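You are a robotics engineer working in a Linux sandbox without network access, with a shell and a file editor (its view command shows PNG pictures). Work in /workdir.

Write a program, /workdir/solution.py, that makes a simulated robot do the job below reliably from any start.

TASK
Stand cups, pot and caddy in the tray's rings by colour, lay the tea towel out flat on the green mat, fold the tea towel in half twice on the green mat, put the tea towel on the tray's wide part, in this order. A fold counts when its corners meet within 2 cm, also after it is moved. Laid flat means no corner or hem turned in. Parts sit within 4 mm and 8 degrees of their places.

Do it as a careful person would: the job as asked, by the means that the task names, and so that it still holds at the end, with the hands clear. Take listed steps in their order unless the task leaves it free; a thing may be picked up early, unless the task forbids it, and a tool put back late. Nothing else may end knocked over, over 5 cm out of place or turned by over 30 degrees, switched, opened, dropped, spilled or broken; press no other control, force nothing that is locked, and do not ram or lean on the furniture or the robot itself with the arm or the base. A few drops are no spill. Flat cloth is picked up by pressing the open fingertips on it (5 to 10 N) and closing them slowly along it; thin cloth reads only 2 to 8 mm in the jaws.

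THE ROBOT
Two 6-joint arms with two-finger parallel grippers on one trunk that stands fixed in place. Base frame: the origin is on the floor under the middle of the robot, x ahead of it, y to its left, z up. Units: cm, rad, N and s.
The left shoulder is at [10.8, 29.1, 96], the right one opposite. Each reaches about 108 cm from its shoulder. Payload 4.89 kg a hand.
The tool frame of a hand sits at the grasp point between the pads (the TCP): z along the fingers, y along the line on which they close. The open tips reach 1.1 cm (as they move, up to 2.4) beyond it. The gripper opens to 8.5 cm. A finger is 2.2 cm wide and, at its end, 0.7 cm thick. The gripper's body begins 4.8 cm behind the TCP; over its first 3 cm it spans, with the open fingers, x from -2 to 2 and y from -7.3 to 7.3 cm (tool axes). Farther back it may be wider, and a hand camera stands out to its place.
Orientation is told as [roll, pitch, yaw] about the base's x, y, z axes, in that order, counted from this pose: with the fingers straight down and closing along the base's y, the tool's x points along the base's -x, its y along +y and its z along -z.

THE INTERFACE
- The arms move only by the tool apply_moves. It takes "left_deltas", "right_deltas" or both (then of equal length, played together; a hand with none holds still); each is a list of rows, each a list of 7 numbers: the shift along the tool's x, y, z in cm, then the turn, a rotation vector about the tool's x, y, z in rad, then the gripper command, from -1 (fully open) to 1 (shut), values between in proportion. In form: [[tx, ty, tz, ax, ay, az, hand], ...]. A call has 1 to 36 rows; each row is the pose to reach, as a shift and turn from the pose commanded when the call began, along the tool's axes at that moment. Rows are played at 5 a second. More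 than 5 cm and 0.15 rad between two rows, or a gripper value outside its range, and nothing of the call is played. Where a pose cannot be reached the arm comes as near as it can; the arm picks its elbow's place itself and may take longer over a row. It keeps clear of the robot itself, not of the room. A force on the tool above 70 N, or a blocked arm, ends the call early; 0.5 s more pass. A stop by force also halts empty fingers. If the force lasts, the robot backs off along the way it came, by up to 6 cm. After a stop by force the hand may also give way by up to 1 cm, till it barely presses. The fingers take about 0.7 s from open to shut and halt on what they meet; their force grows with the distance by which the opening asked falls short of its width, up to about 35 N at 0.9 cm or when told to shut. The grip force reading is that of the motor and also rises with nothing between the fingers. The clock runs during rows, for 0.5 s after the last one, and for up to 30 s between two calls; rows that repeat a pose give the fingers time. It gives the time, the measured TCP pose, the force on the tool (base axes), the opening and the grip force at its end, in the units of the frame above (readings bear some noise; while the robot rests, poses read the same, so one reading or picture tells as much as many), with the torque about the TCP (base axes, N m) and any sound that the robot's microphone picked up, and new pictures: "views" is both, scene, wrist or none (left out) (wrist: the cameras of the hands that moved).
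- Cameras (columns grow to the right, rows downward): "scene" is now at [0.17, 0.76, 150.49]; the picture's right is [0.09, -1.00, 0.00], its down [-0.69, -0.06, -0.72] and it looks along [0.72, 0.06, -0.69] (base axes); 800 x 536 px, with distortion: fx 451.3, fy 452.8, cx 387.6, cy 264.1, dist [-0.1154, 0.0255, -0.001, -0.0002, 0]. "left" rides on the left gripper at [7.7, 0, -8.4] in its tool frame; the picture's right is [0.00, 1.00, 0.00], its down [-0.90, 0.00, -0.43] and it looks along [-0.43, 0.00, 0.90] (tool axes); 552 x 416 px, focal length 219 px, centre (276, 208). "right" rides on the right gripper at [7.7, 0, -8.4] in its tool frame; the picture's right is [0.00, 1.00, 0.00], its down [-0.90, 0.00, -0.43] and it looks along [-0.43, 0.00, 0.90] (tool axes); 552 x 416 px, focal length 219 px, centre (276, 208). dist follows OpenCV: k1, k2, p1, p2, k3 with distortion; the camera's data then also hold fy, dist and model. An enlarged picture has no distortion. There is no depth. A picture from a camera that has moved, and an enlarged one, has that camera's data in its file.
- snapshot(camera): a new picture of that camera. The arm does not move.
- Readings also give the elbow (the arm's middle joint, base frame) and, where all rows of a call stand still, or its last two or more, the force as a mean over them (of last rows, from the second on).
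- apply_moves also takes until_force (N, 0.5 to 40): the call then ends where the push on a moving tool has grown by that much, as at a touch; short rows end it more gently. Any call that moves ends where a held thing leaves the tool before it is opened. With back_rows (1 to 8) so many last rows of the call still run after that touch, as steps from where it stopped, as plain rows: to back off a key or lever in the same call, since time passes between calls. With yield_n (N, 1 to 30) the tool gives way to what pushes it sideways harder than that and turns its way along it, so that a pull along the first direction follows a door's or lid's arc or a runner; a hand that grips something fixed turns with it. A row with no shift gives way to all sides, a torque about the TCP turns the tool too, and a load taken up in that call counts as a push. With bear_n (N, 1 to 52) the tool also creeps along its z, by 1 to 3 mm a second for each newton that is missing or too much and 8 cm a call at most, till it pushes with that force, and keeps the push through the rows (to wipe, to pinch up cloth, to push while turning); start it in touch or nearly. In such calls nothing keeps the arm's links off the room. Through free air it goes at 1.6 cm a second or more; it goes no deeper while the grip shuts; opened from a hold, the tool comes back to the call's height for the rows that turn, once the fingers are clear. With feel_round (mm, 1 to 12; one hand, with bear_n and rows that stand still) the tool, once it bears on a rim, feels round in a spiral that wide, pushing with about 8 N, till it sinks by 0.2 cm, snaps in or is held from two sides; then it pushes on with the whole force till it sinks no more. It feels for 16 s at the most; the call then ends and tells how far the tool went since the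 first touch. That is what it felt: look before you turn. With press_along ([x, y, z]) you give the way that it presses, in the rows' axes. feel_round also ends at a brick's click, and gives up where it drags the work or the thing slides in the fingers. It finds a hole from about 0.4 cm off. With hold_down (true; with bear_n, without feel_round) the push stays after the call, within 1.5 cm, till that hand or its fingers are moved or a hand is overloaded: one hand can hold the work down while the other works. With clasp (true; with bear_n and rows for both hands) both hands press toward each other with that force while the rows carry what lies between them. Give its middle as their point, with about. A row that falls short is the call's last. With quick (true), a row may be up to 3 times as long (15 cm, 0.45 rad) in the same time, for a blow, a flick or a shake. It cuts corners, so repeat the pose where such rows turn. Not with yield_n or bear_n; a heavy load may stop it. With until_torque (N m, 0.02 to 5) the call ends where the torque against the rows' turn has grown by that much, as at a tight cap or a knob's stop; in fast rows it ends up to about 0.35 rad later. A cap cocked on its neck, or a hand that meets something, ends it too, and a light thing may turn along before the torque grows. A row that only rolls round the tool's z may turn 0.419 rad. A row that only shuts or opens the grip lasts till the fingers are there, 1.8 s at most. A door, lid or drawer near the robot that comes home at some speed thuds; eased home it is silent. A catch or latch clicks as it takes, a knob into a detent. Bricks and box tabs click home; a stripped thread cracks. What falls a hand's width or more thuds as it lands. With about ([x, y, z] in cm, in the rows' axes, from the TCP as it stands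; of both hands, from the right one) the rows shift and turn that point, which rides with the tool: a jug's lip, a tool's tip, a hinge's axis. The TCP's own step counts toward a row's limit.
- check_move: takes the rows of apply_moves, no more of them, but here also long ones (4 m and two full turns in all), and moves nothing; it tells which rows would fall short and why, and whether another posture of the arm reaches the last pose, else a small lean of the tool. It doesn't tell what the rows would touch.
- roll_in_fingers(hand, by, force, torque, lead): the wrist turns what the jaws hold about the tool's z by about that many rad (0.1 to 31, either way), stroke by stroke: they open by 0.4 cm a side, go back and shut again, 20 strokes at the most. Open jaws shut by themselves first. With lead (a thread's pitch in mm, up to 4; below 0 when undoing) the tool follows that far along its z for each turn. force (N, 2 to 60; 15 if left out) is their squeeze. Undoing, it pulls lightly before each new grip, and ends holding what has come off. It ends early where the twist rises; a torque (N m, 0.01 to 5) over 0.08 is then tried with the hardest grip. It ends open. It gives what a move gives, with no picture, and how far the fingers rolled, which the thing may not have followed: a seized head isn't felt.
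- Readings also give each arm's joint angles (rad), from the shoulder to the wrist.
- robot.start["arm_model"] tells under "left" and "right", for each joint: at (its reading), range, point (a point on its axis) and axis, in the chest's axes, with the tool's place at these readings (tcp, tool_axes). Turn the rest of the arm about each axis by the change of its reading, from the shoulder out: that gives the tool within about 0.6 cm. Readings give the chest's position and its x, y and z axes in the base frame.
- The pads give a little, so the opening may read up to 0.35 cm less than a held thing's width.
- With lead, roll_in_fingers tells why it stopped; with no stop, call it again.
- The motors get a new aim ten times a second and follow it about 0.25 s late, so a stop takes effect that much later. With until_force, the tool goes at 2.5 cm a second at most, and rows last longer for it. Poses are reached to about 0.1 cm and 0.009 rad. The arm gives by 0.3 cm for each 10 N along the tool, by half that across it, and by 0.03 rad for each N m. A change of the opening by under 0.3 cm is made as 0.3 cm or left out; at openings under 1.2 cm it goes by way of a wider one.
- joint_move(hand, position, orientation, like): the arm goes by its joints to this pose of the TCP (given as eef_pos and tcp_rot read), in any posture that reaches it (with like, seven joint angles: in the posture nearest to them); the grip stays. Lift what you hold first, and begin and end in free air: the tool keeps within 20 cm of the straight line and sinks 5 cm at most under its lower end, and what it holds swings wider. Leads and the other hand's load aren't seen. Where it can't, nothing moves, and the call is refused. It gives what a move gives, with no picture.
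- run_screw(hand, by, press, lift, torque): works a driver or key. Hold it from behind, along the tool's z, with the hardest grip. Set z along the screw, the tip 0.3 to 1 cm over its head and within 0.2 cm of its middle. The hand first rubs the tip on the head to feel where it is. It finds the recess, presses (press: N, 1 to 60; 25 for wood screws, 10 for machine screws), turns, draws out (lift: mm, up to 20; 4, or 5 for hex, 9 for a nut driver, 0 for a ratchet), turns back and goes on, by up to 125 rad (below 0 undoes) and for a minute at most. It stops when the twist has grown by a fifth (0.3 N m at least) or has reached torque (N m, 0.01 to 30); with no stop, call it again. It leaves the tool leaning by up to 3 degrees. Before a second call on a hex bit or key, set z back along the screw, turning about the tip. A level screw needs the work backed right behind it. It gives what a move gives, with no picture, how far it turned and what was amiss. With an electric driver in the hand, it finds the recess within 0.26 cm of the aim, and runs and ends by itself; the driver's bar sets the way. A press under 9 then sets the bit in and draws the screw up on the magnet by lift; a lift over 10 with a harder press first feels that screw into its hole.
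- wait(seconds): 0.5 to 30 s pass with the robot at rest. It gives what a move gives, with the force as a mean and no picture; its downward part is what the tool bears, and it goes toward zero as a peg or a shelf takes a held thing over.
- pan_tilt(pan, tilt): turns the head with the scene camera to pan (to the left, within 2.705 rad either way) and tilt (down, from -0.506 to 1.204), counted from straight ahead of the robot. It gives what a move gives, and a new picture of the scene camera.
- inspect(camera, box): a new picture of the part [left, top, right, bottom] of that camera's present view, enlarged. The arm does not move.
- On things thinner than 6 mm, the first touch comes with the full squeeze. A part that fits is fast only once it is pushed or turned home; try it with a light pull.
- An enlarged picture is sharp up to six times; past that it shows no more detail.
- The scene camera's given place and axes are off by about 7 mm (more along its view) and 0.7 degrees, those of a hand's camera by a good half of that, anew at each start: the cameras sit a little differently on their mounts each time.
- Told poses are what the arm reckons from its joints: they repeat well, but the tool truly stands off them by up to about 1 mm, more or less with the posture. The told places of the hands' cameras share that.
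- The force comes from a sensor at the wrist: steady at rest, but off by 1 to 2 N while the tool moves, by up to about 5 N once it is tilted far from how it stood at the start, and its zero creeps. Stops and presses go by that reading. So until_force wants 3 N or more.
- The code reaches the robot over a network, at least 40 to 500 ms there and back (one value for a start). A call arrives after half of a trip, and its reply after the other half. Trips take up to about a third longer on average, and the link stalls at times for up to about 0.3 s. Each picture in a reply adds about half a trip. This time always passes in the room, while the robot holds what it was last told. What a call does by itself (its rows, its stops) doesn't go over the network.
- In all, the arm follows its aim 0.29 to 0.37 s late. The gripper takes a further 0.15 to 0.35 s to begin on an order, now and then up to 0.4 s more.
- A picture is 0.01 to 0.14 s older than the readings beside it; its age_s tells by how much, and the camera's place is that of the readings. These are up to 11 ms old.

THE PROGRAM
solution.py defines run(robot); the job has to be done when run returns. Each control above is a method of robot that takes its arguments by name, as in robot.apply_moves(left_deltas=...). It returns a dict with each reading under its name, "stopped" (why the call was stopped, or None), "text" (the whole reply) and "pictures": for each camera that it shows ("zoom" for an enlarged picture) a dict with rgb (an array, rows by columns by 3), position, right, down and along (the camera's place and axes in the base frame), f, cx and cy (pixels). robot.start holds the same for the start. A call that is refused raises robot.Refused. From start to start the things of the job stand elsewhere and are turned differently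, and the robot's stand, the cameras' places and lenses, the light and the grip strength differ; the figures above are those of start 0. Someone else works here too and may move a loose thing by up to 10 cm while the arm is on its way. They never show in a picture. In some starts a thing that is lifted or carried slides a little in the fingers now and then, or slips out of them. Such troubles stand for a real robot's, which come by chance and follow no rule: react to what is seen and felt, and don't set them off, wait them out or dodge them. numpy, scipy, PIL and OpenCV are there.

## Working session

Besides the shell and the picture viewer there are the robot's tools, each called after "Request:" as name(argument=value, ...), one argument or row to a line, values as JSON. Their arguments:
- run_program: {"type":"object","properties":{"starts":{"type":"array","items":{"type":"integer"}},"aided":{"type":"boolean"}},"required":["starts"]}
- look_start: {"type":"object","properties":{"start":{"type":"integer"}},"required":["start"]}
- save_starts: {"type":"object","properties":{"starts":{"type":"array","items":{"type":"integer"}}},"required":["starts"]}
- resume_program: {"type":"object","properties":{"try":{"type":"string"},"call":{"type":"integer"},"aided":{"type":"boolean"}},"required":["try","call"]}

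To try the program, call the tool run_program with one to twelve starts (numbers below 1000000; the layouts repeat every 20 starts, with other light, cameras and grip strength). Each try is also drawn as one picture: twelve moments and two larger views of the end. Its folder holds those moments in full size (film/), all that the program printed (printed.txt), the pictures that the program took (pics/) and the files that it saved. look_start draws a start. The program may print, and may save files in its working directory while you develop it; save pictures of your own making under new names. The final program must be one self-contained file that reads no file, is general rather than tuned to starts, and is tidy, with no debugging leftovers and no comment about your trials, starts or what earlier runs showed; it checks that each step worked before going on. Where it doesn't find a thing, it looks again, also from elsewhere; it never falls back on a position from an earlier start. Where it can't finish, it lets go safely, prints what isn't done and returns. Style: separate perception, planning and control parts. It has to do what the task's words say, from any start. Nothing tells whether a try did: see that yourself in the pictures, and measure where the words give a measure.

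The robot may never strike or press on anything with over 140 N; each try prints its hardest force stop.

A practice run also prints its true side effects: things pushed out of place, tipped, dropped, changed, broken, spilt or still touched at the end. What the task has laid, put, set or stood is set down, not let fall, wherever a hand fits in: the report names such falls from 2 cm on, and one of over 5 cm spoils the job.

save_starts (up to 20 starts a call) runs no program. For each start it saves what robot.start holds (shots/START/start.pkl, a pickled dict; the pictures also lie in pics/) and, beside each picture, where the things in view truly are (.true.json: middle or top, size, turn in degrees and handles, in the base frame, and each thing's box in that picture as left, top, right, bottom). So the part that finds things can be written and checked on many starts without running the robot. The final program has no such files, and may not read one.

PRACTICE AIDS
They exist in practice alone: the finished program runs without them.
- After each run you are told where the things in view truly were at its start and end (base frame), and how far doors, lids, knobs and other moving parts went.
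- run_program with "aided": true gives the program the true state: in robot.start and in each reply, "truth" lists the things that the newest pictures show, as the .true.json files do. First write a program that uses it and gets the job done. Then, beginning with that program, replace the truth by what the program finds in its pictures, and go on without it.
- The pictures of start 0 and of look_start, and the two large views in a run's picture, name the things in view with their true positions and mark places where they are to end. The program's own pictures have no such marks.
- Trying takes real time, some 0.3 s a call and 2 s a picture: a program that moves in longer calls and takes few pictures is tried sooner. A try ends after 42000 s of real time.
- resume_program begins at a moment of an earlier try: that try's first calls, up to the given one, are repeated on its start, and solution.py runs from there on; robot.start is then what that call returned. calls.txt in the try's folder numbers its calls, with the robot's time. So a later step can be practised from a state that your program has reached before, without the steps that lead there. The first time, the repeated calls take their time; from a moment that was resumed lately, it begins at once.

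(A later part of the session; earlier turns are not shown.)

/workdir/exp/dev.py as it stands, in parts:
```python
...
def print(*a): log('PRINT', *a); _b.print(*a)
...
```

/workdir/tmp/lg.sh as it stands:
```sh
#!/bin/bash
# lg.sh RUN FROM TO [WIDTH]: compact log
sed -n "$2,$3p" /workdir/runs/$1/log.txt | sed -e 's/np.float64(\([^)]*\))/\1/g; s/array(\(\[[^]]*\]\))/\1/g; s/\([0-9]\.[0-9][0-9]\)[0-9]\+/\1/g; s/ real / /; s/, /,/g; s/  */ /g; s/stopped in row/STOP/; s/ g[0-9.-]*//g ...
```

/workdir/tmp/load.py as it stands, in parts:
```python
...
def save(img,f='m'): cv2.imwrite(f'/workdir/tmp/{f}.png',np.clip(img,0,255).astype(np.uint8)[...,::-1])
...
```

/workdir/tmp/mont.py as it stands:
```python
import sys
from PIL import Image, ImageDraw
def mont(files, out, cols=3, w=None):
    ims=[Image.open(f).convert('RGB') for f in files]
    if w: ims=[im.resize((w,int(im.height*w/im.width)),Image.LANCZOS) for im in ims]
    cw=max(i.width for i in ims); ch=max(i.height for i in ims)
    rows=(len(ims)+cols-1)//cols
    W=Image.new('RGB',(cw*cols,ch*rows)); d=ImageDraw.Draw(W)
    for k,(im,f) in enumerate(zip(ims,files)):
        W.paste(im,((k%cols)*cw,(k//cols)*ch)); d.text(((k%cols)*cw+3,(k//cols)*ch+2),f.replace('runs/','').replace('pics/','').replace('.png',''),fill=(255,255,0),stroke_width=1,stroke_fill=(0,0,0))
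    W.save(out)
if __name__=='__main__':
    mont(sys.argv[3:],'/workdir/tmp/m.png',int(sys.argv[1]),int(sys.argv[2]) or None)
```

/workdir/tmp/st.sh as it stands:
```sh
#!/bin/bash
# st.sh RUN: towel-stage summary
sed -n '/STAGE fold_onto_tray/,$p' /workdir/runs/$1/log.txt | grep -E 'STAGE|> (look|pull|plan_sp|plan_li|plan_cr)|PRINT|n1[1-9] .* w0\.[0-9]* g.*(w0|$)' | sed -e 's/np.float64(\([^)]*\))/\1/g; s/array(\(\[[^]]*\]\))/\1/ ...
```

View /workdir/tmp/m.png

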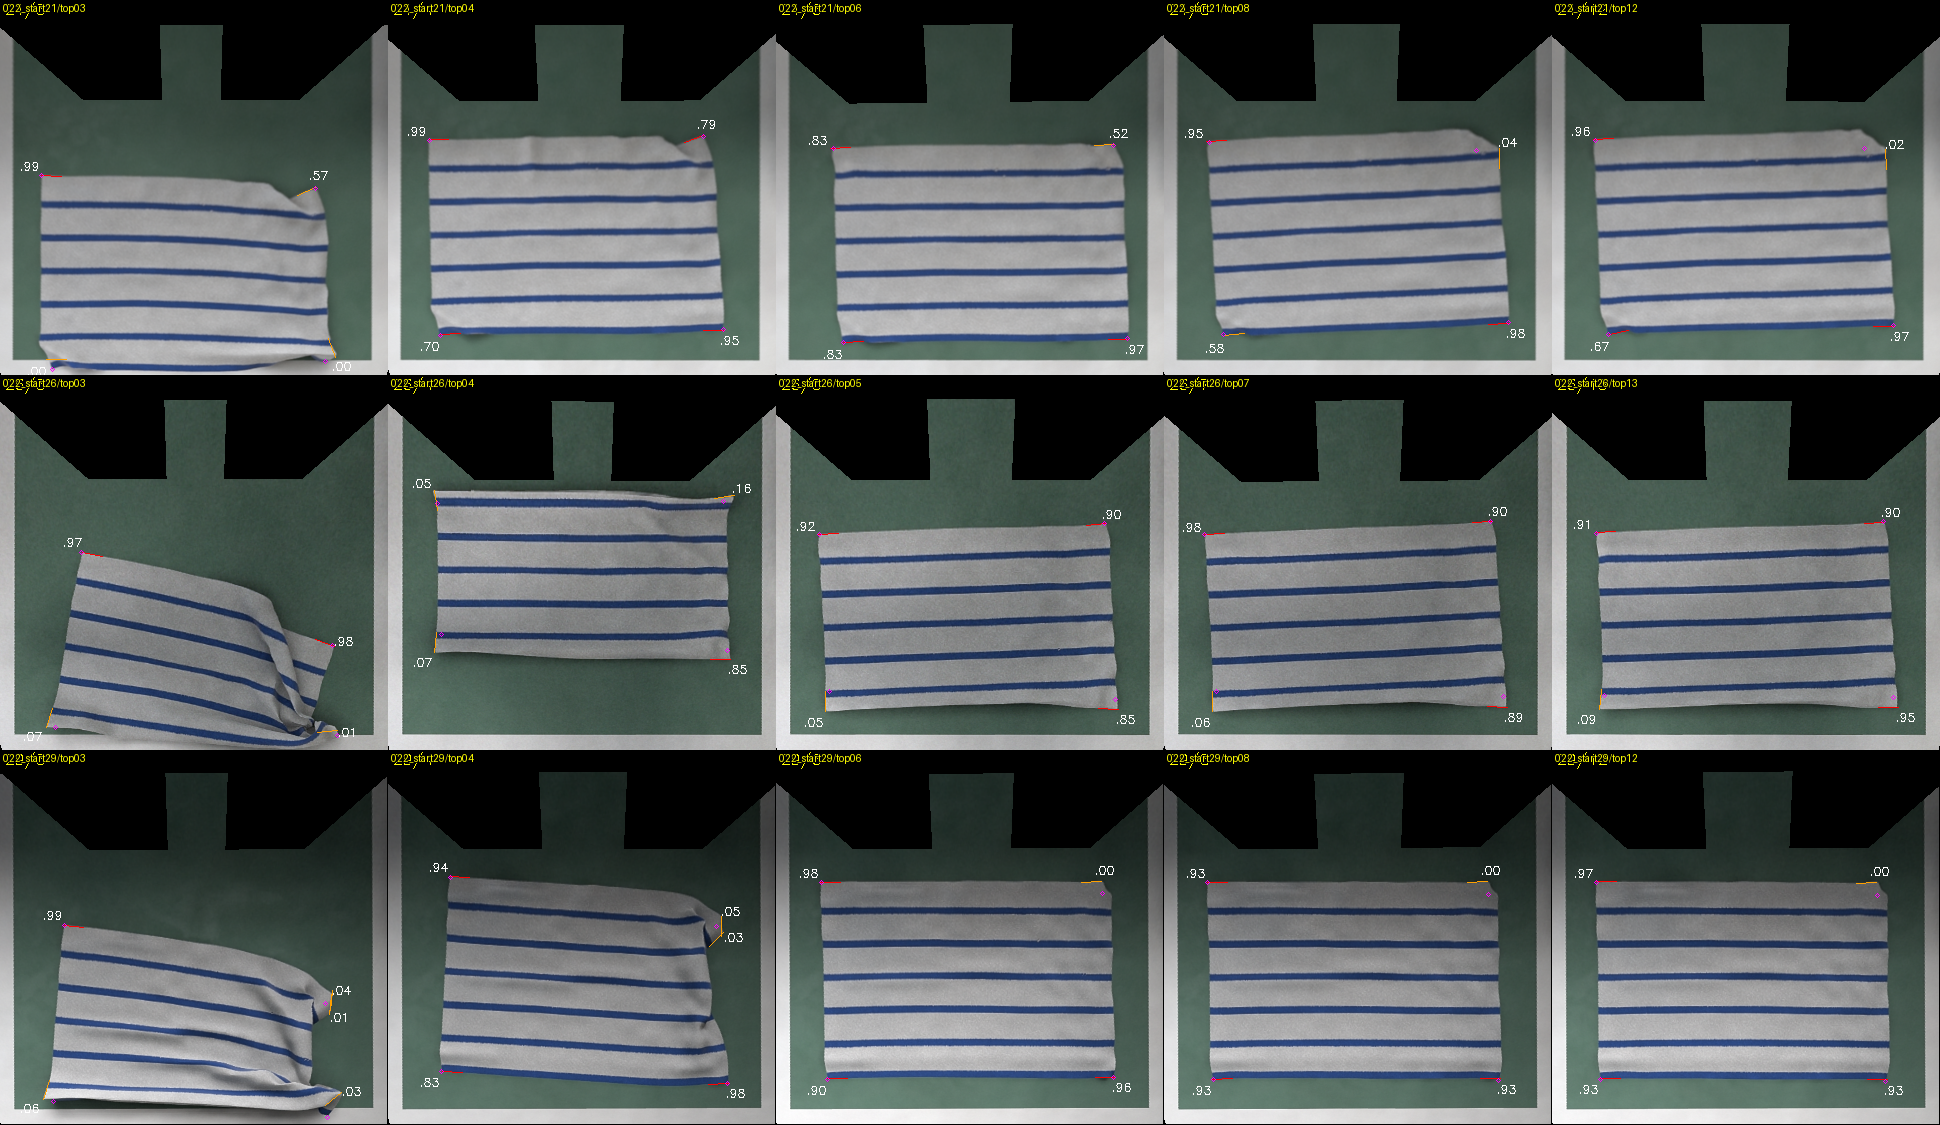

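```bash
cd /workdir; for s in 23 25 28 30 32 37; do echo == $s; tmp/st.sh 022_start$s 170 | sed '/fold_first/,$d' | grep -v 'STAGE fo\|top1 \|pull_taut' | sed 's/.op.,3.5//g'; done; ls runs/022_start29/film
```

```text
== 23
STAGE fetch_towel after call 85
 > top2 area 486 [ 64.3 -17.8 ] 44.0 x 11.9 dir 73 misfit 4.4 SPREAD [24.3 7.4 41.4 24.2 48.4 17. ]
 > plan_spread ({'left': ([75.4,-5.5],'yaw',-2.1,),'right': ([ 57. ,-40.4],'yaw',1.0,)},[1.,0.])
 > top3 area 880 [ 62.3 -11.3] 42.6 x 22.5 dir 107 misfit 7.9 SPREAD [28.3 10.6 41.3 43.5 51.8 34.6]
 > plan_spread ({'left': ([55.8, 6.7],'yaw',-0.9,),'right': ([ 76.2 ,-26.5],'yaw',2.2,)},[1.,0.])
 > top4 area 914 [ 81.0 -12.6 ] 42.8 x 21.9 dir 80 misfit 5.5 SPREAD [24.8 8.6 42.6 41.3 35. 49.8]
 > plan_spread ({'left': ([77.7, 7.8],'yaw',-1.8,),'right': ([ 68.4 ,-29.8],'yaw',1.3,)},[-1.,-0.])
 > top5 area 1152 [ 67.6 -15.4] 43.3 x 26.3 dir 90 misfit 1.1 SPREAD [25.3 25.5 43.1 43.3 49.7 50.5]
STAGE slide_into_place after call 139
 > top6 area 1281 [ 72.3 -15.6] 43.3 x 29.4 dir 90 misfit 0.5 SPREAD [29.2 29.5 43.1 43.2 51.8 52.5]
== 25
STAGE fetch_towel after call 84
 > top2 area 526 [ 72.3 -22.8] 44.5 x 12.2 dir 62 misfit 5.0 SPREAD [13.8 14.9 30.5 31.5 45.2 17. ]
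 > plan_spread ({'left': ([78.5,-3.8 ],'yaw',-1.9,),'right': ([ 62.7,-42.8],'yaw',1.1,)},[-1.,-0.])
 > top3 area 677 [ 66.2 -18.4] 46.2 x 15.3 dir 91 misfit 8.2 SPREAD [27.2 15.1 42.3 41.6 51.7 27.1]
 > plan_spread ({'left': ([61.9, 3.9],'yaw',-1.1,),'right': ([ 77.9,-30.8 ],'yaw',2.0,)},[1.,0.])
 > top4 area 1158 [ 81.0 -20.9] 43.2 x 26.5 dir 90 misfit 1.8 SPREAD [25. 26.3 42.3 42.5 51. 48.1]
STAGE slide_into_place after call 126
 > top5 area 1269 [ 76.1 -20.9] 43.1 x 29.2 dir 90 misfit 1.0 SPREAD [29.2 29.2 42.5 42.7 52.6 50.7]
== 28
STAGE fetch_towel after call 94
 > top2 area 390 [ 70.7 -18.3] 45.0 x 9.7 dir 63 misfit 5.8 SPREAD [20.9 12.2 35.8 25.3 45.7 17.5]
 > plan_spread ({'left': ([79.6, 0.1],'yaw',-1.9,),'right': ([ 63.3,-39. ],'yaw',1.1,)},[-1.,-0.])
 > top3 area 613 [ 66.2 -15. ] 43.6 x 15.3 dir 91 misfit 7.6 SPREAD [25.7 22.5 40.5 41.5 50.8 21.9]
 > plan_spread ({'left': ([59.0, 9.6],'yaw',-1.0,),'right': ([ 75.9,-25.7],'yaw',2.0,)},[1.,0.])
 > top4 area 1251 [ 81.4 -16.5] 43.2 x 28.8 dir 91 misfit 1.7 SPREAD [25.8 28.6 42.5 42. 52.1 48.3]
STAGE slide_into_place after call 136
 > top5 area 1268 [ 75.4 -16.8] 43.1 x 29.2 dir 90 misfit 1.1 SPREAD [29.2 28.9 42.4 42.4 52.2 50.6]
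 > plan_spread ({'left': ([63.3 , 2.0],'yaw',-1.5,),'right': ([ 63.3,-36.9],'yaw',1.5,)},[-1.,-0.])
 > top6 area 1166 [ 72.4 -14.7] 43.7 x 26.4 dir 90 misfit 1.2 SPREAD [25.7 25.8 43. 43. 50.7 49.6]
STAGE slide_into_place after call 154
 > top7 area 1291 [ 77.3 -14.8] 43.6 x 29.4 dir 90 misfit 0.6 SPREAD [29.5 29.4 43.2 42.9 52.6 51.7]
== 30
STAGE fetch_towel after call 85
 > top2 area 480 [ 70.8 -14.1 ] 40.5 x 12.5 dir 64 misfit 4.1 SPREAD [15.4 12.5 38. 25.4 40.7 23.4]
 > plan_spread ({'left': ([71.8 , 2.0],'yaw',-1.6,),'right': ([ 64.3,-33.0],'yaw',1.4,)},[-1.,-0.])
 > top3 area 1104 [ 71.5 -10.8 ] 42.8 x 25.6 dir 87 misfit 1.8 SPREAD [25.5 27.6 41.1 43.4 50.1 49.7]
STAGE slide_into_place after call 114
 > top4 area 1274 [ 76.3 -11.5] 43.2 x 29.3 dir 90 misfit 0.6 SPREAD [28.2 29.6 42.9 43.3 52. 51.8]
== 32
STAGE fetch_towel after call 84
 > top2 area 496 [ 71.7 -17.5] 46.4 x 12.3 dir 60 misfit 6.7 SPREAD [20.9 9.3 40.2 28.7 48.4 19.8]
 > plan_spread ({'left': ([84.4,-3. ],'yaw',-2.1,),'right': ([ 62.0,-39.3],'yaw',0.9,)},[-1.,-0.])
 > top3 area 796 [ 67.6 -12.1] 45.3 x 18.7 dir 91 misfit 7.7 SPREAD [28.8 11.6 41. 41.8 51.6 30.6]
 > plan_spread ({'left': ([61.1, 8.4],'yaw',-0.9,),'right': ([ 80.5,-24.4],'yaw',2.2,)},[1.,0.])
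PRINT Looking again: the fingers did not catch the towel.
STAGE free_hands after call 117
 > top4 area 835 [ 68.3 -11.8] 45.3 x 20.0 dir 91 misfit 8.4 SPREAD [27.8 11.8 41.4 43.1 52.2 31.6]
 > plan_spread ({'left': ([66.7, 8.9],'yaw',-1.1,),'right': ([ 79.7,-24.3],'yaw',1.9,'op',4.2)},[-1.,-0.])
 > top5 area 1061 [ 71. -15.8] 42.7 x 24.6 dir 89 misfit 1.3 SPREAD [21.1 23. 42.9 41. 49.4 45.3]
STAGE slide_into_place after call 134
 > top6 area 1094 [ 78.2 -16.0] 43.2 x 24.9 dir 90 misfit 1.6 SPREAD [21.2 23.5 42.8 41.6 49.6 45.8]
 > plan_spread ({'left': ([88.1, 3.2 ],'yaw',-1.5,),'right': ([ 88.2,-36.4],'yaw',1.5,)},[1.,0.])
 > top7 area 1275 [ 80.9 -14.1] 43.3 x 29.2 dir 88 misfit 0.8 SPREAD [28.2 29.3 43. 43.2 52.2 51.3]
== 37
STAGE fetch_towel after call 84
 > top2 area 526 [ 71.7 -29.7] 46.4 x 13.1 dir 55 misfit 7.8 SPREAD [20.6 10.1 40. 28.2 47.9 22.2]
 > plan_spread ({'left': ([ 74.5,-13.9],'yaw',-1.9,),'right': ([ 62.2,-50.4],'yaw',1.2,)},[-1.,-0.])
 > top3 area 1130 [ 72.6 -24.0] 43.4 x 25.8 dir 90 misfit 1.4 SPREAD [25.4 26.3 43.1 42.3 51. 48.8]
STAGE slide_into_place after call 114
 > top4 area 1287 [ 76.3 -24.4] 43.3 x 29.4 dir 92 misfit 0.8 SPREAD [29.3 29.5 43. 42.7 52.8 51.1]
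00_0s.png
01_20s.png
02_67s.png
03_86s.png
04_114s.png
05_149s.png
06_190s.png
07_235s.png
08_296s.png
09_349s.png
10_444s.png
11_528s.png
```

```bash
cd /workdir; python3 tmp/mont.py 4 480 runs/022_start29/film/{06,07,08,09,10}*.png runs/022_start26/film/{07,08,09,10}*.png runs/022_start21/film/{08,09,10}*.png
```

```text
(no output)
```

View /workdir/tmp/m.png

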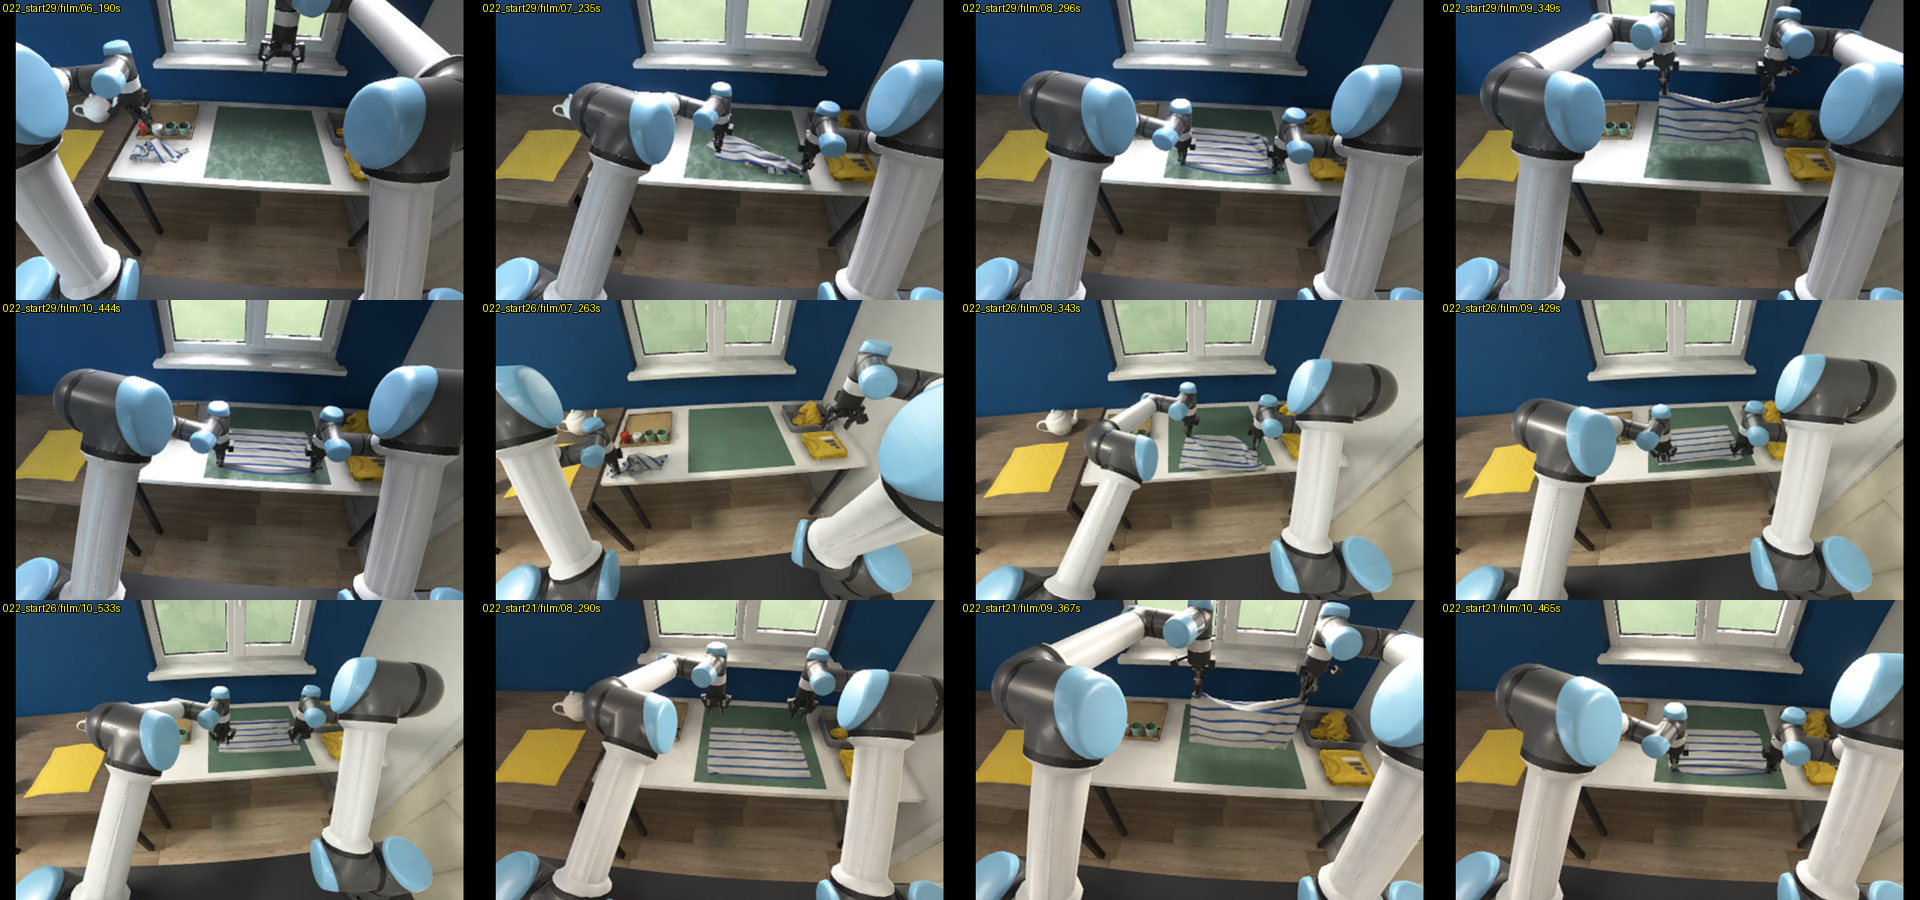

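```bash
cd /workdir; python3 -c "
from PIL import Image
a=Image.open('runs/022_start29/film/09_349s.png'); b=Image.open('runs/022_start21/film/09_367s.png'); print(a.size)
k=a.width/480
W=Image.new('RGB',(1600,640))
W.paste(a.crop([int(v*k) for v in (200,60,345,176)]).resize((800,640),Image.LANCZOS),(0,0))
W.paste(b.crop([int(v*k) for v in (215,60,360,176)]).resize((800,640),Image.LANCZOS),(800,0))
W.save('tmp/m.png')"; python3 tmp/mont.py 4 0 runs/022_start32/top0{4,5,6,7}.png; mv tmp/m.png tmp/m1.png;  python3 -c "
from PIL import Image
a=Image.open('runs/022_start29/film/09_349s.png'); b=Image.open('runs/022_start21/film/09_367s.png')
k=a.width/480
W=Image.new('RGB',(1560,900))
W.paste(a.crop([int(v*k) for v in (200,60,345,176)]).resize((650,520),Image.LANCZOS),(0,0))
W.paste(b.crop([int(v*k) for v in (215,60,360,176)]).resize((650,520),Image.LANCZOS),(700,0))
W.paste(Image.open('tmp/m1.png'),(0,522))
W.save('tmp/m.png')"
```

```text
(640, 400)
```

View /workdir/tmp/m.png

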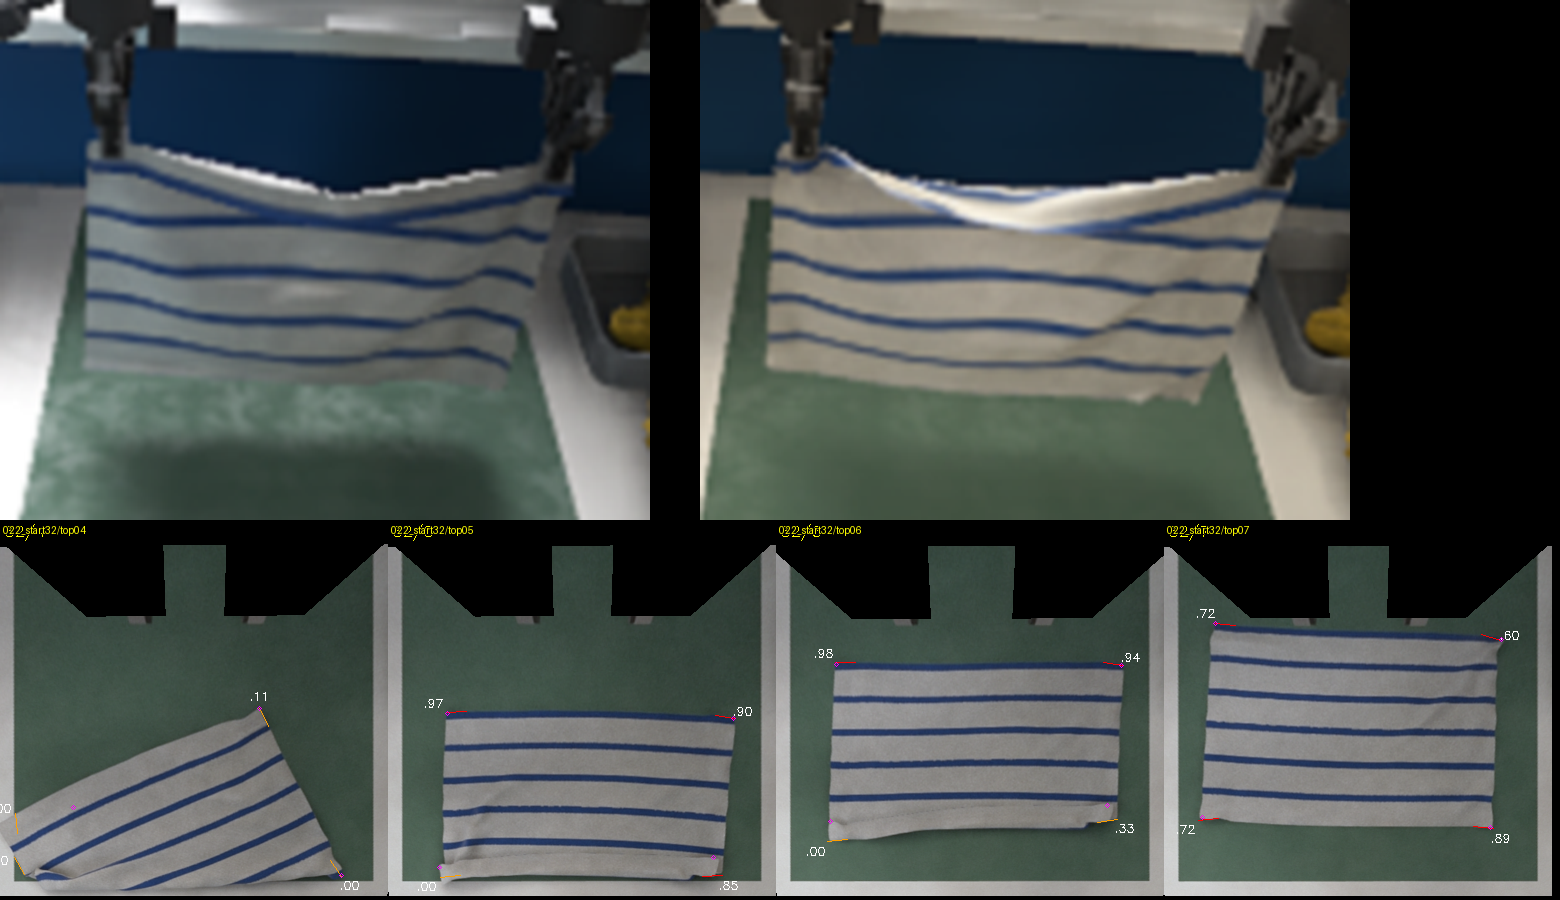

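```bash
cd /workdir; for s in 23 25 28; do echo == $s; n=$(grep -n 'STAGE fold_first' runs/022_start$s/log.txt | cut -d: -f1); tmp/lg.sh 022_start$s $n '$' 230 | sed '/STAGE tow/,$d' | grep -v ' pic \|n1 \|n2 \|n3 ' | sed 's/ t [0-9.]* / /; s/\[-\?0\. -\?0\. /[/g' ; done
```

```text
== 23
STAGE fold_first after call 145
 > plan_crease {'left': ([ 59.5 ,-16.05],'yaw',0.0,'lean',[0.,0.],'op',3.5),'right': ([ 85.25,-16.01],'yaw',0.0,'lean',[0.,0.],'op',3.5)}
146 2262 n15 l [59.42,-16.01,77.75] [0.] F[0.5,-0.5,0.9] w3.48 r [85.2,-16.05,77.74] [-0.01 0. 0. ] F[0.0,0.2,0.1] w3.48 
147 2271 n6 l [59.56,-16.04,74.73] [0.] F[-0.2,-0.1,0.9] w3.48 r [85.28,-15.95,74.74] [0.] F[0.0,-0.3,0.4] w3.48 
148 2354 n11 l [59.6,-16.11,74.56] [ 0. -0. 0.] F[-1.1,1.3,8.2] w0.33 r [85.31,-15.94,74.55] [ 0.01 -0. 0. ] F[0.0,-0.7,8.6] w0.33 
SNAP take_cloth [[57.4,-35.5,72.1],[86.8,-36.0,72.1],[86.7,4.1,72.1],[57.4,4.3,72.1]] SPREAD [29.4 29.3 39.8 40.1 49.3 49.9] [0.33,0.33]
150 2409 n17 l [56.94,-34.14,97.83] [-0.16 -0.11 0.01] F[1.2,0.3,0.2] w0.24 r [82.77,-34.53,97.88] [-0. 0.01 0. ] F[0.3,-0.1,-1.0] w0.29 
SNAP carry_cloth [[55.0,-33.8,76.0],[83.4,-33.3,75.1],[85.4,-32.9,75.2],[56.8,-34.9,73.9]] SPREAD [28.4 28.7 2.1 2. 30.4 26.6] [0.24,0.29]
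152 2471 n18 l [57.28,-3.06,75.46] [-0.01 -0. 0. ] F[0.5,0.2,0.8] w0.24 r [83.03,-2.97,75.48] [-0.01] F[-0.5,-0.5,-0.5] w0.33 
SNAP carry_cloth [[54.2,-21.7,72.1],[83.7,-23.4,72.2],[85.6,-22.9,72.2],[56.0,-24.3,72.1]] SPREAD [29.5 29.6 3.2 2. 31.4 27.7] [0.24,0.33]
155 2510 n5 l [57.35,-3.06,80.46] [0.] F[0.5,0.2,0.3] w2.75 r [82.98,-2.97,80.46] [-0.01] F[-0.3,-0.6,-0.2] w2.79 
157 2521 n10 l [58.13,33.69,96.12] [-0.6] F[0.2,-0.9,0.4] w2.75 r [68.19,-15.45,114.09] [0.] F[0.3,0.1,-0.1] w2.79 
 > look_at_mat top7 area 671 [ 70. -13.07] 30.4 x 21.9 dir 3 misfit 1.2 SPREAD [29.5 29.6 3.1 2. 31.4 27.7]
STAGE fold_second after call 158
 > plan_crease {'left': ([69.88,-4.13],'yaw',-1.52,'lean',[ 0.,-0.],'op',6.0),'right': ([ 70.71,-21.97],'yaw',1.62,'lean',[-0., 0.],'op',6.0)}
159 2533 n16 l [69.89,-4.0,77.14] [-1.52] F[0.2,0.4,0.7] w6.05 r [70.66,-21.84,77.37] [ 0. -0. 1.62] F[0.0,0.2,0.8] w6.01 
160 2545 n6 l [69.91,-4.2,74.28] [-1.53] F[0.0,-0.8,0.3] w6.05 r [70.76,-22.01,74.28] [ 0. -0. 1.62] F[-0.2,0.1,-0.1] w6.01 
161 2681 n16 l [69.92,-4.24,74.6] [ 0. -0. -1.53] F[1.0,-0.9,7.5] w0.35 r [70.83,-21.94,74.66] [1.62] F[0.2,0.1,8.3] w0.48 
SNAP take_cloth [[57.1,-21.7,72.1],[80.8,-23.7,72.2],[82.6,-23.2,72.2],[58.8,-24.1,72.1]] SPREAD [23.8 23.8 2.9 1.9 25.5 22. ] [0.35,0.48]
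163 2731 n11 l [81.54,-4.27,89.31] [-0.01 0.01 -1.57] F[0.3,-0.5,0.5] w0.35 r [81.46,-21.99,89.32] [ 0.01 -0.01 1.57] F[0.2,-0.4,-0.6] w0.44 
SNAP carry_cloth [[79.7,-20.0,72.8],[82.9,-23.0,77.6],[82.6,-23.0,74.1],[81.0,-22.5,73.8]] SPREAD [4.4 1.7 2.8 0.3 4.2 2. ] [0.35,0.44]
165 2797 n14 l [57.25,-4.18,75.46] [ 0.6 -0. -1.57] F[0.0,1.7,0.7] w0.35 r [57.26,-21.93,75.53] [-0.6 0. 1.57] F[0.0,-0.1,-2.3] w0.44 
SNAP carry_cloth [[71.9,-20.0,72.2],[67.6,-24.2,72.1],[71.2,-22.9,72.4],[71.3,-22.5,72.2]] SPREAD [6. 0.4 2.6 3.8 3. 4.1] [0.35,0.44]
168 2842 n5 l [54.37,-4.19,79.64] [ 0.6 -0. -1.57] F[-0.3,1.4,0.3] w2.75 r [54.42,-21.9,79.66] [-0.6 0. 1.57] F[0.6,-0.9,-2.6] w2.84 
169 2847 n4 l [54.43,-4.2,85.07] [ 0.6 -0. -1.57] F[-0.5,1.4,0.6] w2.75 r [54.43,-21.88,85.03] [-0.6 0. 1.57] F[0.0,-1.0,-3.5] w2.84 
170 2856 n18 l [57.96,33.58,96.24] [ 0. -0.01 -0.6 ] F[-0.1,-0.2,0.3] w2.75 r [68.01,-15.2,114.11] [0.] F[-0.7,0.1,0.3] w2.84 
 > look_at_mat top8 area 332 [ 63.78 -12.32] 21.9 x 15.0 dir 90 misfit 1.0 SPREAD [5.9 0.4 2.6 3.8 3. 4. ]
== 25
STAGE fold_first after call 132
 > plan_crease {'left': ([ 63.34,-21.39],'yaw',0.0,'lean',[0.,0.],'op',3.5),'right': ([ 88.89,-21.31],'yaw',0.0,'lean',[0.,0.],'op',3.5)}
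133 1680 n15 l [63.4,-21.46,77.86] [-0.01 -0. 0. ] F[-0.3,-0.3,-0.1] w3.56 r [88.95,-21.33,77.83] [0.] F[-0.5,0.1,0.3] w3.56 
134 1688 n6 l [63.43,-21.35,74.64] [0.01 0. 0. ] F[0.0,-0.6,0.0] w3.56 r [88.94,-21.24,74.62] [0.] F[-1.1,0.2,0.1] w3.56 
135 1788 n11 l [63.41,-21.4,74.57] [ 0. -0.01 0.01] F[0.1,-0.5,8.1] w0.29 r [88.97,-21.21,74.48] [ 0. -0.01 0. ] F[-0.5,-0.8,8.1] w0.86 
SNAP take_cloth [[61.1,-41.5,72.1],[90.5,-41.4,72.1],[91.4,-1.4,72.1],[62.4,-1.9,72.1]] SPREAD [29.4 29. 39.6 40. 50.3 48.5] [0.29,0.86]
137 1829 n15 l [61.93,-34.01,97.61] [-0.23 -0.16 0.02] F[-1.0,-0.2,-0.7] w0.29 r [87.81,-34.61,97.67] [0.] F[0.2,0.4,0.0] w0.22 
SNAP carry_cloth [[59.6,-34.5,75.3],[88.2,-34.0,74.2],[89.3,-34.3,74.3],[61.3,-35.0,75.4]] SPREAD [28.6 28. 1.8 1.1 29.7 26.9] [0.29,0.22]
139 1875 n18 l [62.43,-2.98,75.42] [-0.01 -0. -0. ] F[0.1,0.4,0.5] w0.29 r [87.61,-3.03,75.39] [0.] F[0.2,-0.7,1.3] w0.22 
SNAP carry_cloth [[60.0,-23.3,72.1],[89.3,-23.4,72.3],[90.4,-23.0,72.1],[61.1,-22.6,72.1]] SPREAD [29.3 29.3 1.3 1.2 30.4 28.2] [0.29,0.22]
142 1901 n5 l [62.42,-2.98,80.37] [ 0. -0. -0.] F[0.2,-0.2,-0.6] w2.81 r [87.61,-3.06,80.27] [0.] F[-1.2,-0.1,-1.0] w2.81 
144 1911 n10 l [62.95,28.83,95.99] [-0.01 -0. -0.6 ] F[-0.5,-0.3,-0.6] w2.77 r [72.93,-20.07,114.07] [0.] F[-0.1,0.0,-0.5] w2.81 
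 > look_at_mat top6 area 662 [ 75.19 -12.59] 30.0 x 21.8 dir 179 misfit 0.6 SPREAD [29.3 29.3 1.3 1.2 30.4 28.2]
STAGE fold_second after call 145
 > plan_crease {'left': ([75.62,-3.69],'yaw',-1.59,'lean',[-0.,-0.],'op',6.0),'right': ([ 75.36,-21.5 ],'yaw',1.56,'lean',[0.,0.],'op',6.0)}
146 1921 n16 l [75.64,-3.69,77.19] [ 0. -0. -1.58] F[-0.3,-0.4,0.6] w5.98 r [75.59,-21.59,77.39] [1.55] F[-0.8,-0.6,-0.5] w6.01 
147 1930 n6 l [75.64,-3.68,74.25] [ 0. 0. -1.59] F[-0.1,-0.2,-0.3] w5.98 r [75.41,-21.49,74.2] [1.55] F[0.5,-0.2,-0.4] w6.01 
148 1953 n16 l [75.66,-3.7,74.28] [ 0. 0. -1.59] F[0.0,-0.3,0.4] w5.33 r [75.41,-21.46,74.36] [-0.01 0.01 1.55] F[0.0,0.5,2.7] w4.54 STOP 6 (left hand): the held thing left the tool; the comman
SNAP take_cloth [[60.7,-23.6,72.1],[88.7,-23.5,72.3],[89.7,-23.2,72.1],[61.8,-22.8,72.1]] SPREAD [28. 27.9 1.4 1. 29. 26.9] [5.33,4.54]
150 1973 n11 l [86.27,-3.64,89.64] [ 0.1 -0.06 -1.58] F[-0.9,-0.1,-0.5] w0.0 r [86.52,-21.43,89.5] [ 0. -0. 1.57] F[-0.5,0.1,-1.1] w0.0 
PRINT Beginning anew with the towel: the towel slipped out of the fingers.
STAGE free_hands after call 150
PRINT Stopped: dev: one attempt only. Not done: spread the towel,fold it twice and put it on the tray; make sure that cups,pot and caddy still stand in their rings.
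STAGE withdraw after call 150
151 1978 n4 l [86.22,-3.61,93.99] [ 0.14 -0.08 -1.58] F[-0.5,-0.1,-0.3] w0.0 
152 1991 n18 l [47.66,61.79,103.92] [0.01] F[0.3,-0.3,0.2] w0.0 
153 1996 n4 r [86.54,-21.41,94.01] [ 0. -0.01 1.57] F[-0.8,-0.3,-0.5] w0.0 
154 2005 n14 r [49.89,-49.87,104.14] [-0. -0.01 -0. ] F[-0.1,0.4,-1.2] w0.0 
END 2005
== 28
STAGE fold_first after call 160
 > plan_crease {'left': ([ 64.47,-15.31],'yaw',0.01,'lean',[0.,0.],'op',3.5),'right': ([ 90.22,-15.1 ],'yaw',0.01,'lean',[0.,0.],'op',3.5)}
161 2099 n15 l [64.43,-15.26,77.75] [0.01] F[0.0,0.2,0.8] w3.48 r [90.15,-15.16,77.77] [0.01] F[-0.3,-0.7,0.4] w3.48 
162 2106 n6 l [64.52,-15.26,74.67] [0.01] F[0.3,-0.2,1.0] w3.48 r [90.22,-15.18,74.71] [0.01] F[0.0,-0.8,0.1] w3.48 
163 2189 n11 l [64.56,-15.34,74.53] [0.01] F[1.2,0.7,7.7] w0.29 r [90.24,-15.07,74.59] [ 0. -0. 0.] F[0.2,-0.8,8.1] w0.79 
SNAP take_cloth [[62.5,-35.2,72.1],[91.9,-34.9,72.1],[92.5,4.7,72.1],[63.2,4.7,72.1]] SPREAD [29.4 29.3 39.9 39.6 49.9 48.9] [0.29,0.79]
165 2235 n18 l [61.66,-34.07,97.69] [-0.22 -0.16 0.02] F[0.4,0.2,0.3] w0.29 r [87.86,-34.59,97.86] [-0.01 0.01 0. ] F[0.1,-0.3,-0.6] w0.16 
SNAP carry_cloth [[59.4,-35.6,75.5],[87.7,-34.0,74.1],[89.0,-33.9,74.2],[60.4,-34.0,75.5]] SPREAD [28.3 28.6 1.9 1.3 29.6 27.3] [0.29,0.16]
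167 2284 n18 l [62.37,-3.13,75.23] [-0.01 -0. -0. ] F[0.3,-0.2,0.1] w0.29 r [87.81,-2.9,75.65] [ 0. -0. 0.] F[0.3,-1.4,2.0] w0.16 
SNAP carry_cloth [[60.0,-23.3,72.1],[89.4,-23.2,72.1],[90.0,-22.7,72.1],[60.8,-22.3,72.1]] SPREAD [29.4 29.2 1.3 0.8 30. 28.6] [0.29,0.16]
170 2307 n5 l [62.41,-3.06,80.19] [-0.01 -0. -0. ] F[-0.3,0.0,0.2] w2.76 r [87.81,-2.9,80.55] [ 0. -0. 0.] F[0.2,-0.9,0.1] w2.76 
171 2311 n4 l [62.42,-3.08,85.11] [-0.01 -0. -0. ] F[0.3,-0.3,0.3] w2.76 r [87.81,-2.87,85.02] [ 0. -0. 0.] F[0.4,-0.7,-0.2] w2.76 
172 2318 n11 l [63.09,33.93,96.08] [ 0. -0. -0.6] F[-0.1,-0.2,0.3] w2.76 r [73.14,-15.17,114.19] [0.] F[0.4,-1.1,-0.2] w2.76 
 > look_at_mat top8 area 664 [ 75.04 -12.77] 29.9 x 22.0 dir 0 misfit 0.9 SPREAD [29.4 29.2 1.4 0.8 30. 28.6]
STAGE fold_second after call 173
 > plan_crease {'left': ([75.31,-3.79],'yaw',-1.57,'lean',[ 0.,-0.],'op',6.0),'right': ([ 75.37,-21.76],'yaw',1.57,'lean',[-0., 0.],'op',6.0)}
174 2330 n16 l [75.29,-3.82,77.34] [-1.56] F[-0.1,-0.2,0.6] w6.08 r [75.27,-21.62,77.33] [ 0. -0. 1.57] F[0.4,-1.0,0.0] w5.96 
175 2341 n6 l [75.25,-3.81,74.24] [ 0. 0. -1.57] F[-0.4,0.0,0.7] w6.08 r [75.38,-21.81,74.28] [ 0. -0. 1.57] F[-0.1,-1.0,0.2] w5.96 
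176 2527 n16 l [75.3,-3.89,74.55] [ 0. -0. -1.57] F[-1.2,-1.1,9.0] w0.36 r [75.42,-21.72,74.67] [1.57] F[0.1,-1.0,7.3] w1.08 
SNAP take_cloth [[62.4,-23.0,72.1],[87.2,-23.1,72.2],[88.3,-22.5,72.2],[62.7,-21.9,72.1]] SPREAD [24.8 25.6 1.1 1.3 25.9 24.5] [0.36,1.08]
178 2570 n11 l [86.3,-3.58,89.23] [ 0.1 -0.05 -1.57] F[0.4,-0.6,-0.4] w0.36 r [86.46,-21.65,89.27] [ 0. -0. 1.58] F[-0.6,-0.7,-0.2] w1.03 
SNAP carry_cloth [[84.1,-22.1,73.6],[87.6,-21.9,75.1],[86.2,-15.0,72.5],[78.1,-12.3,72.1]] SPREAD [ 3.5 8.5 11.5 7. 7.4 13.5] [0.36,1.03]
180 2619 n14 l [62.13,-3.88,75.65] [ 0.6 -0. -1.57] F[0.9,0.6,-0.7] w0.36 r [62.18,-21.55,75.64] [-0.6 0. 1.57] F[1.1,-0.3,0.7] w1.03 
SNAP carry_cloth [[76.6,-22.3,72.1],[75.6,-22.4,72.3],[82.7,-11.9,72.2],[72.5,-12.7,72.1]] SPREAD [ 1. 10.2 10.4 12.7 12.1 10.2] [0.36,1.03]
183 2651 n5 l [59.3,-3.9,79.76] [ 0.6 -0. -1.57] F[0.3,0.8,-1.7] w2.76 r [59.4,-21.53,79.71] [-0.6 0. 1.57] F[1.0,-0.7,0.5] w2.83 
184 2654 n4 l [59.3,-3.88,85.01] [ 0.6 -0. -1.57] F[0.2,0.7,-1.5] w2.76 r [59.39,-21.51,85.14] [-0.6 0. 1.57] F[0.9,-0.8,0.2] w2.83 
185 2663 n18 l [62.94,33.88,96.11] [-0.6] F[0.1,-0.2,0.3] w2.76 r [73.19,-15.2,114.04] [0.] F[0.2,-0.8,-0.2] w2.83 
 > look_at_mat top9 area 364 [ 70.59 -12.11] 21.7 x 17.5 dir 92 misfit 3.5 SPREAD [ 1. 10.2 10.4 12.8 12.1 10.3]
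```

```bash
cd /workdir; for s in 30 32 37; do echo == $s; n=$(grep -n 'STAGE fold_first' runs/022_start$s/log.txt | cut -d: -f1); tmp/lg.sh 022_start$s $n '$' 230 | sed '/STAGE tow/,$d' | grep -v ' pic \|n1 \|n2 \|n3 \|n4 \|n5 \|n6 ' | sed 's/ t [0-9.]* / /; s/\[-\?0\. -\?0\. /[/g; s/F\[[^]]*\]//g' ; done; ls runs/022_start28/pics | grep zoom.png | tail -12 | tr '\n' ' '
```

```text
== 30
STAGE fold_first after call 120
 > plan_crease {'left': ([ 63.48,-12.04],'yaw',0.01,'lean',[0.,0.],'op',3.5),'right': ([ 89.16,-11.87],'yaw',0.01,'lean',[0.,0.],'op',3.5)}
121 1582 n15 l [63.36,-12.12,77.86] [-0. 0.01 0.01]  w3.47 r [89.28,-11.97,77.85] [0.01]  w3.47 
123 1667 n11 l [63.56,-12.04,74.47] [-0. -0.01 0.01]  w0.27 r [89.17,-11.82,74.61] [ 0. -0.01 0.01]  w0.12 
PRINT Beginning anew with the towel: the fingers did not catch the towel.
STAGE free_hands after call 123
PRINT Stopped: dev: one attempt only. Not done: spread the towel,fold it twice and put it on the tray; make sure that cups,pot and caddy still stand in their rings.
STAGE withdraw after call 126
128 1715 n18 l [48.09,62.02,103.98] [-0.]  w2.81 
130 1727 n14 r [50.11,-50.09,104.18] [0.01]  w2.85 
END 1727
== 32
STAGE fold_first after call 152
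 > plan_crease {'left': ([ 68.18,-14.08],'yaw',-0.03,'lean',[ 0.,-0.],'op',4.3),'right': ([ 93.73,-14.96],'yaw',-0.03,'lean',[ 0.05,-0. ],'op',4.3)}
153 2234 n15 l [68.24,-13.95,77.44] [ 0. 0. -0.03]  w4.35 r [93.66,-15.1,77.85] [ 0. -0.05 -0.03]  w4.29 
155 2330 n13 l [68.3,-14.1,74.54] [ 0. -0.01 -0.03]  w0.49 r [93.69,-14.94,74.61] [-0.01 -0.05 -0.04]  w0.35 
SNAP take_cloth [[94.7,-35.2,72.1],[65.9,-33.4,72.6],[67.4,6.2,72.9],[96.5,4.4,72.1]] SPREAD [28.9 29.2 39.6 39.6 49.6 48.6] [0.49,0.35]
157 2392 n18 l [61.9,-34.15,97.69] [-0.22 -0.16 0.01]  w0.23 r [87.54,-34.6,97.75] [ 0.01 0. -0. ]  w0.23 
SNAP carry_cloth [[89.0,-35.4,74.9],[61.7,-38.7,75.8],[60.7,-33.2,75.3],[88.7,-34.1,75.1]] SPREAD [27.5 28. 1.3 5.6 28.4 27.4] [0.23,0.23]
159 2460 n18 l [62.08,-2.95,75.39] [0.]  w0.23 r [87.54,-3.0,75.31] [-0. -0.01 0.01]  w0.23 
SNAP carry_cloth [[89.4,-23.3,72.2],[60.3,-23.1,72.8],[59.6,-22.4,72.1],[89.2,-22.4,72.1]] SPREAD [29.1 29.6 0.9 1. 29.8 28.9] [0.23,0.23]
164 2507 n10 l [62.86,33.79,96.1] [-0.59]  w2.84 r [73.08,-15.16,114.15] [0.01]  w2.84 
 > look_at_mat top8 area 668 [ 74.6 -12.29] 30.1 x 21.9 dir 180 misfit 0.8 SPREAD [29.1 29.6 1. 1. 29.8 28.9]
STAGE fold_second after call 165
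 > plan_crease {'left': ([74.91,-3.32],'yaw',-1.57,'lean',[-0.,-0.],'op',6.0),'right': ([ 74.9 ,-21.26],'yaw',1.57,'lean',[0.,0.],'op',6.0)}
166 2518 n16 l [74.73,-3.39,77.28] [-1.58]  w6.03 r [74.7,-21.19,77.37] [0.01 0. 1.57]  w6.03 
168 2705 n16 l [75.0,-3.32,74.59] [ 0.01 0. -1.57]  w0.49 r [75.03,-21.22,74.69] [-0.01 -0. 1.57]  w0.52 
SNAP take_cloth [[86.8,-23.4,72.3],[63.1,-23.0,72.7],[62.4,-22.3,72.1],[86.9,-22.6,72.1]] SPREAD [23.7 24.5 0.8 1. 24.4 23.8] [0.49,0.52]
170 2758 n11 l [86.2,-3.28,89.23] [ 0.1 -0.06 -1.57]  w0.49 r [86.4,-21.17,89.15] [0.01 0. 1.57]  w0.49 
SNAP carry_cloth [[88.3,-23.4,75.5],[85.4,-23.1,75.1],[87.2,-22.0,73.5],[87.7,-22.4,74.9]] SPREAD [2.9 0.6 1.2 2.1 1.8 2.4] [0.49,0.49]
172 2816 n14 l [62.07,-3.42,75.51] [ 0.61 0. -1.57]  w0.43 r [62.03,-21.16,75.68] [-0.61 0. 1.57]  w0.49 
SNAP carry_cloth [[74.9,-23.6,72.6],[74.1,-23.2,72.1],[76.6,-22.1,72.2],[75.3,-22.5,72.4]] SPREAD [0.9 1.4 1.2 2.7 2.3 1.4] [0.43,0.49]
177 2872 n18 l [62.86,33.81,96.08] [ 0. -0. -0.6]  w2.84 r [73.0,-15.32,114.05] [ 0. 0. -0.01]  w2.81 
 > look_at_mat top9 area 347 [ 68.22 -12.42] 22.1 x 15.5 dir 91 misfit 1.0 SPREAD [0.9 1.4 1.2 2.7 2.3 1.4]
== 37
STAGE fold_first after call 120
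 > plan_crease {'left': ([ 63.43,-25.35],'yaw',0.04,'lean',[0.,0.],'op',4.3),'right': ([ 89.25,-24.37],'yaw',0.04,'lean',[0.,0.],'op',4.3)}
121 1459 n15 l [63.51,-25.42,77.89] [0.04]  w4.37 r [89.24,-24.2,77.77] [0.01 0. 0.04]  w4.33 
123 1586 n13 l [63.52,-25.36,74.64] [0.04]  w0.43 r [89.32,-24.26,74.57] [ 0.01 -0.01 0.04]  w0.35 
SNAP take_cloth [[62.4,-45.5,72.1],[91.7,-43.4,72.1],[90.3,-3.7,72.1],[60.8,-5.9,72.2]] SPREAD [29.4 29.6 39.6 39.7 50.3 48.6] [0.43,0.35]
125 1641 n14 l [61.6,-35.43,97.63] [-0.26 -0.18 0.02]  w0.23 r [87.8,-35.92,97.82] [-0.01 0.01 -0. ]  w0.27 
SNAP carry_cloth [[60.3,-37.2,75.4],[88.8,-37.2,75.9],[89.4,-37.7,75.0],[61.1,-36.6,75.3]] SPREAD [28.5 28.3 1. 0.8 29.1 27.7] [0.23,0.27]
127 1701 n18 l [62.26,-4.42,75.45] [ 0. -0.01 -0. ]  w0.23 r [87.67,-4.29,75.63] [ 0.01 -0.01 0. ]  w0.27 
SNAP carry_cloth [[60.0,-24.6,72.1],[89.2,-24.3,72.2],[90.4,-24.2,72.5],[60.7,-24.2,72.1]] SPREAD [29.2 29.7 0.8 1.2 30.4 28.5] [0.23,0.27]
132 1748 n11 l [62.93,23.62,96.03] [-0.59]  w2.85 r [72.91,-25.43,114.05] [ 0. -0.01 0. ]  w2.81 
 > look_at_mat top5 area 670 [ 75.13 -13.54] 30.1 x 22.0 dir 0 misfit 0.4 SPREAD [29.2 29.7 0.8 1.2 30.4 28.5]
STAGE fold_second after call 133
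 > plan_crease {'left': ([75.39,-4.51],'yaw',-1.57,'lean',[ 0.,-0.],'op',6.0),'right': ([ 75.47,-22.56],'yaw',1.58,'lean',[-0., 0.],'op',6.0)}
134 1763 n16 l [75.31,-4.6,77.38] [-1.57]  w6.04 r [75.41,-22.63,77.41] [0. 0.01 1.58]  w6.01 
136 1894 n16 l [75.39,-4.56,74.68] [ 0.01 -0. -1.57]  w0.47 r [75.58,-22.49,74.67] [1.58]  w1.17 
SNAP take_cloth [[62.5,-24.6,72.2],[87.1,-24.0,72.3],[88.5,-24.0,72.5],[63.0,-24.2,72.1]] SPREAD [24.6 25.5 0.6 1.4 26. 24.1] [0.47,1.17]
138 1940 n11 l [86.18,-4.4,89.2] [ 0.13 -0.07 -1.57]  w0.47 r [86.36,-22.53,89.26] [ 0.01 -0. 1.57]  w1.13 
SNAP carry_cloth [[84.0,-23.7,73.6],[87.0,-23.2,74.9],[86.6,-16.8,72.7],[73.6,-15.0,72.1]] SPREAD [ 3. 13.1 13.6 6.4 7.4 15.7] [0.47,1.13]
140 1991 n14 l [62.11,-4.61,75.59] [ 0.6 -0. -1.58]  w0.47 r [62.12,-22.55,75.66] [-0.6 0. 1.57]  w1.13 
SNAP carry_cloth [[76.5,-24.5,72.1],[75.5,-23.3,72.3],[84.2,-13.6,72.4],[71.3,-15.5,72.1]] SPREAD [ 1.6 13. 10.4 13. 13.3 8.9] [0.47,1.13]
145 2044 n18 l [62.8,23.59,96.15] [-0.59]  w2.77 r [72.96,-25.35,114.17] [0.]  w2.85 
 > look_at_mat top6 area 424 [ 71.21 -12.51] 23.7 x 18.8 dir 91 misfit 4.3 SPREAD [ 1.6 13. 10.4 13. 13.3 8.9]
203_zoom.png 208_zoom.png 213_zoom.png 215_zoom.png 217_zoom.png 222_zoom.png 228_zoom.png 230_zoom.png 232_zoom.png 234_zoom.png 240_zoom.png 242_zoom.png 
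```

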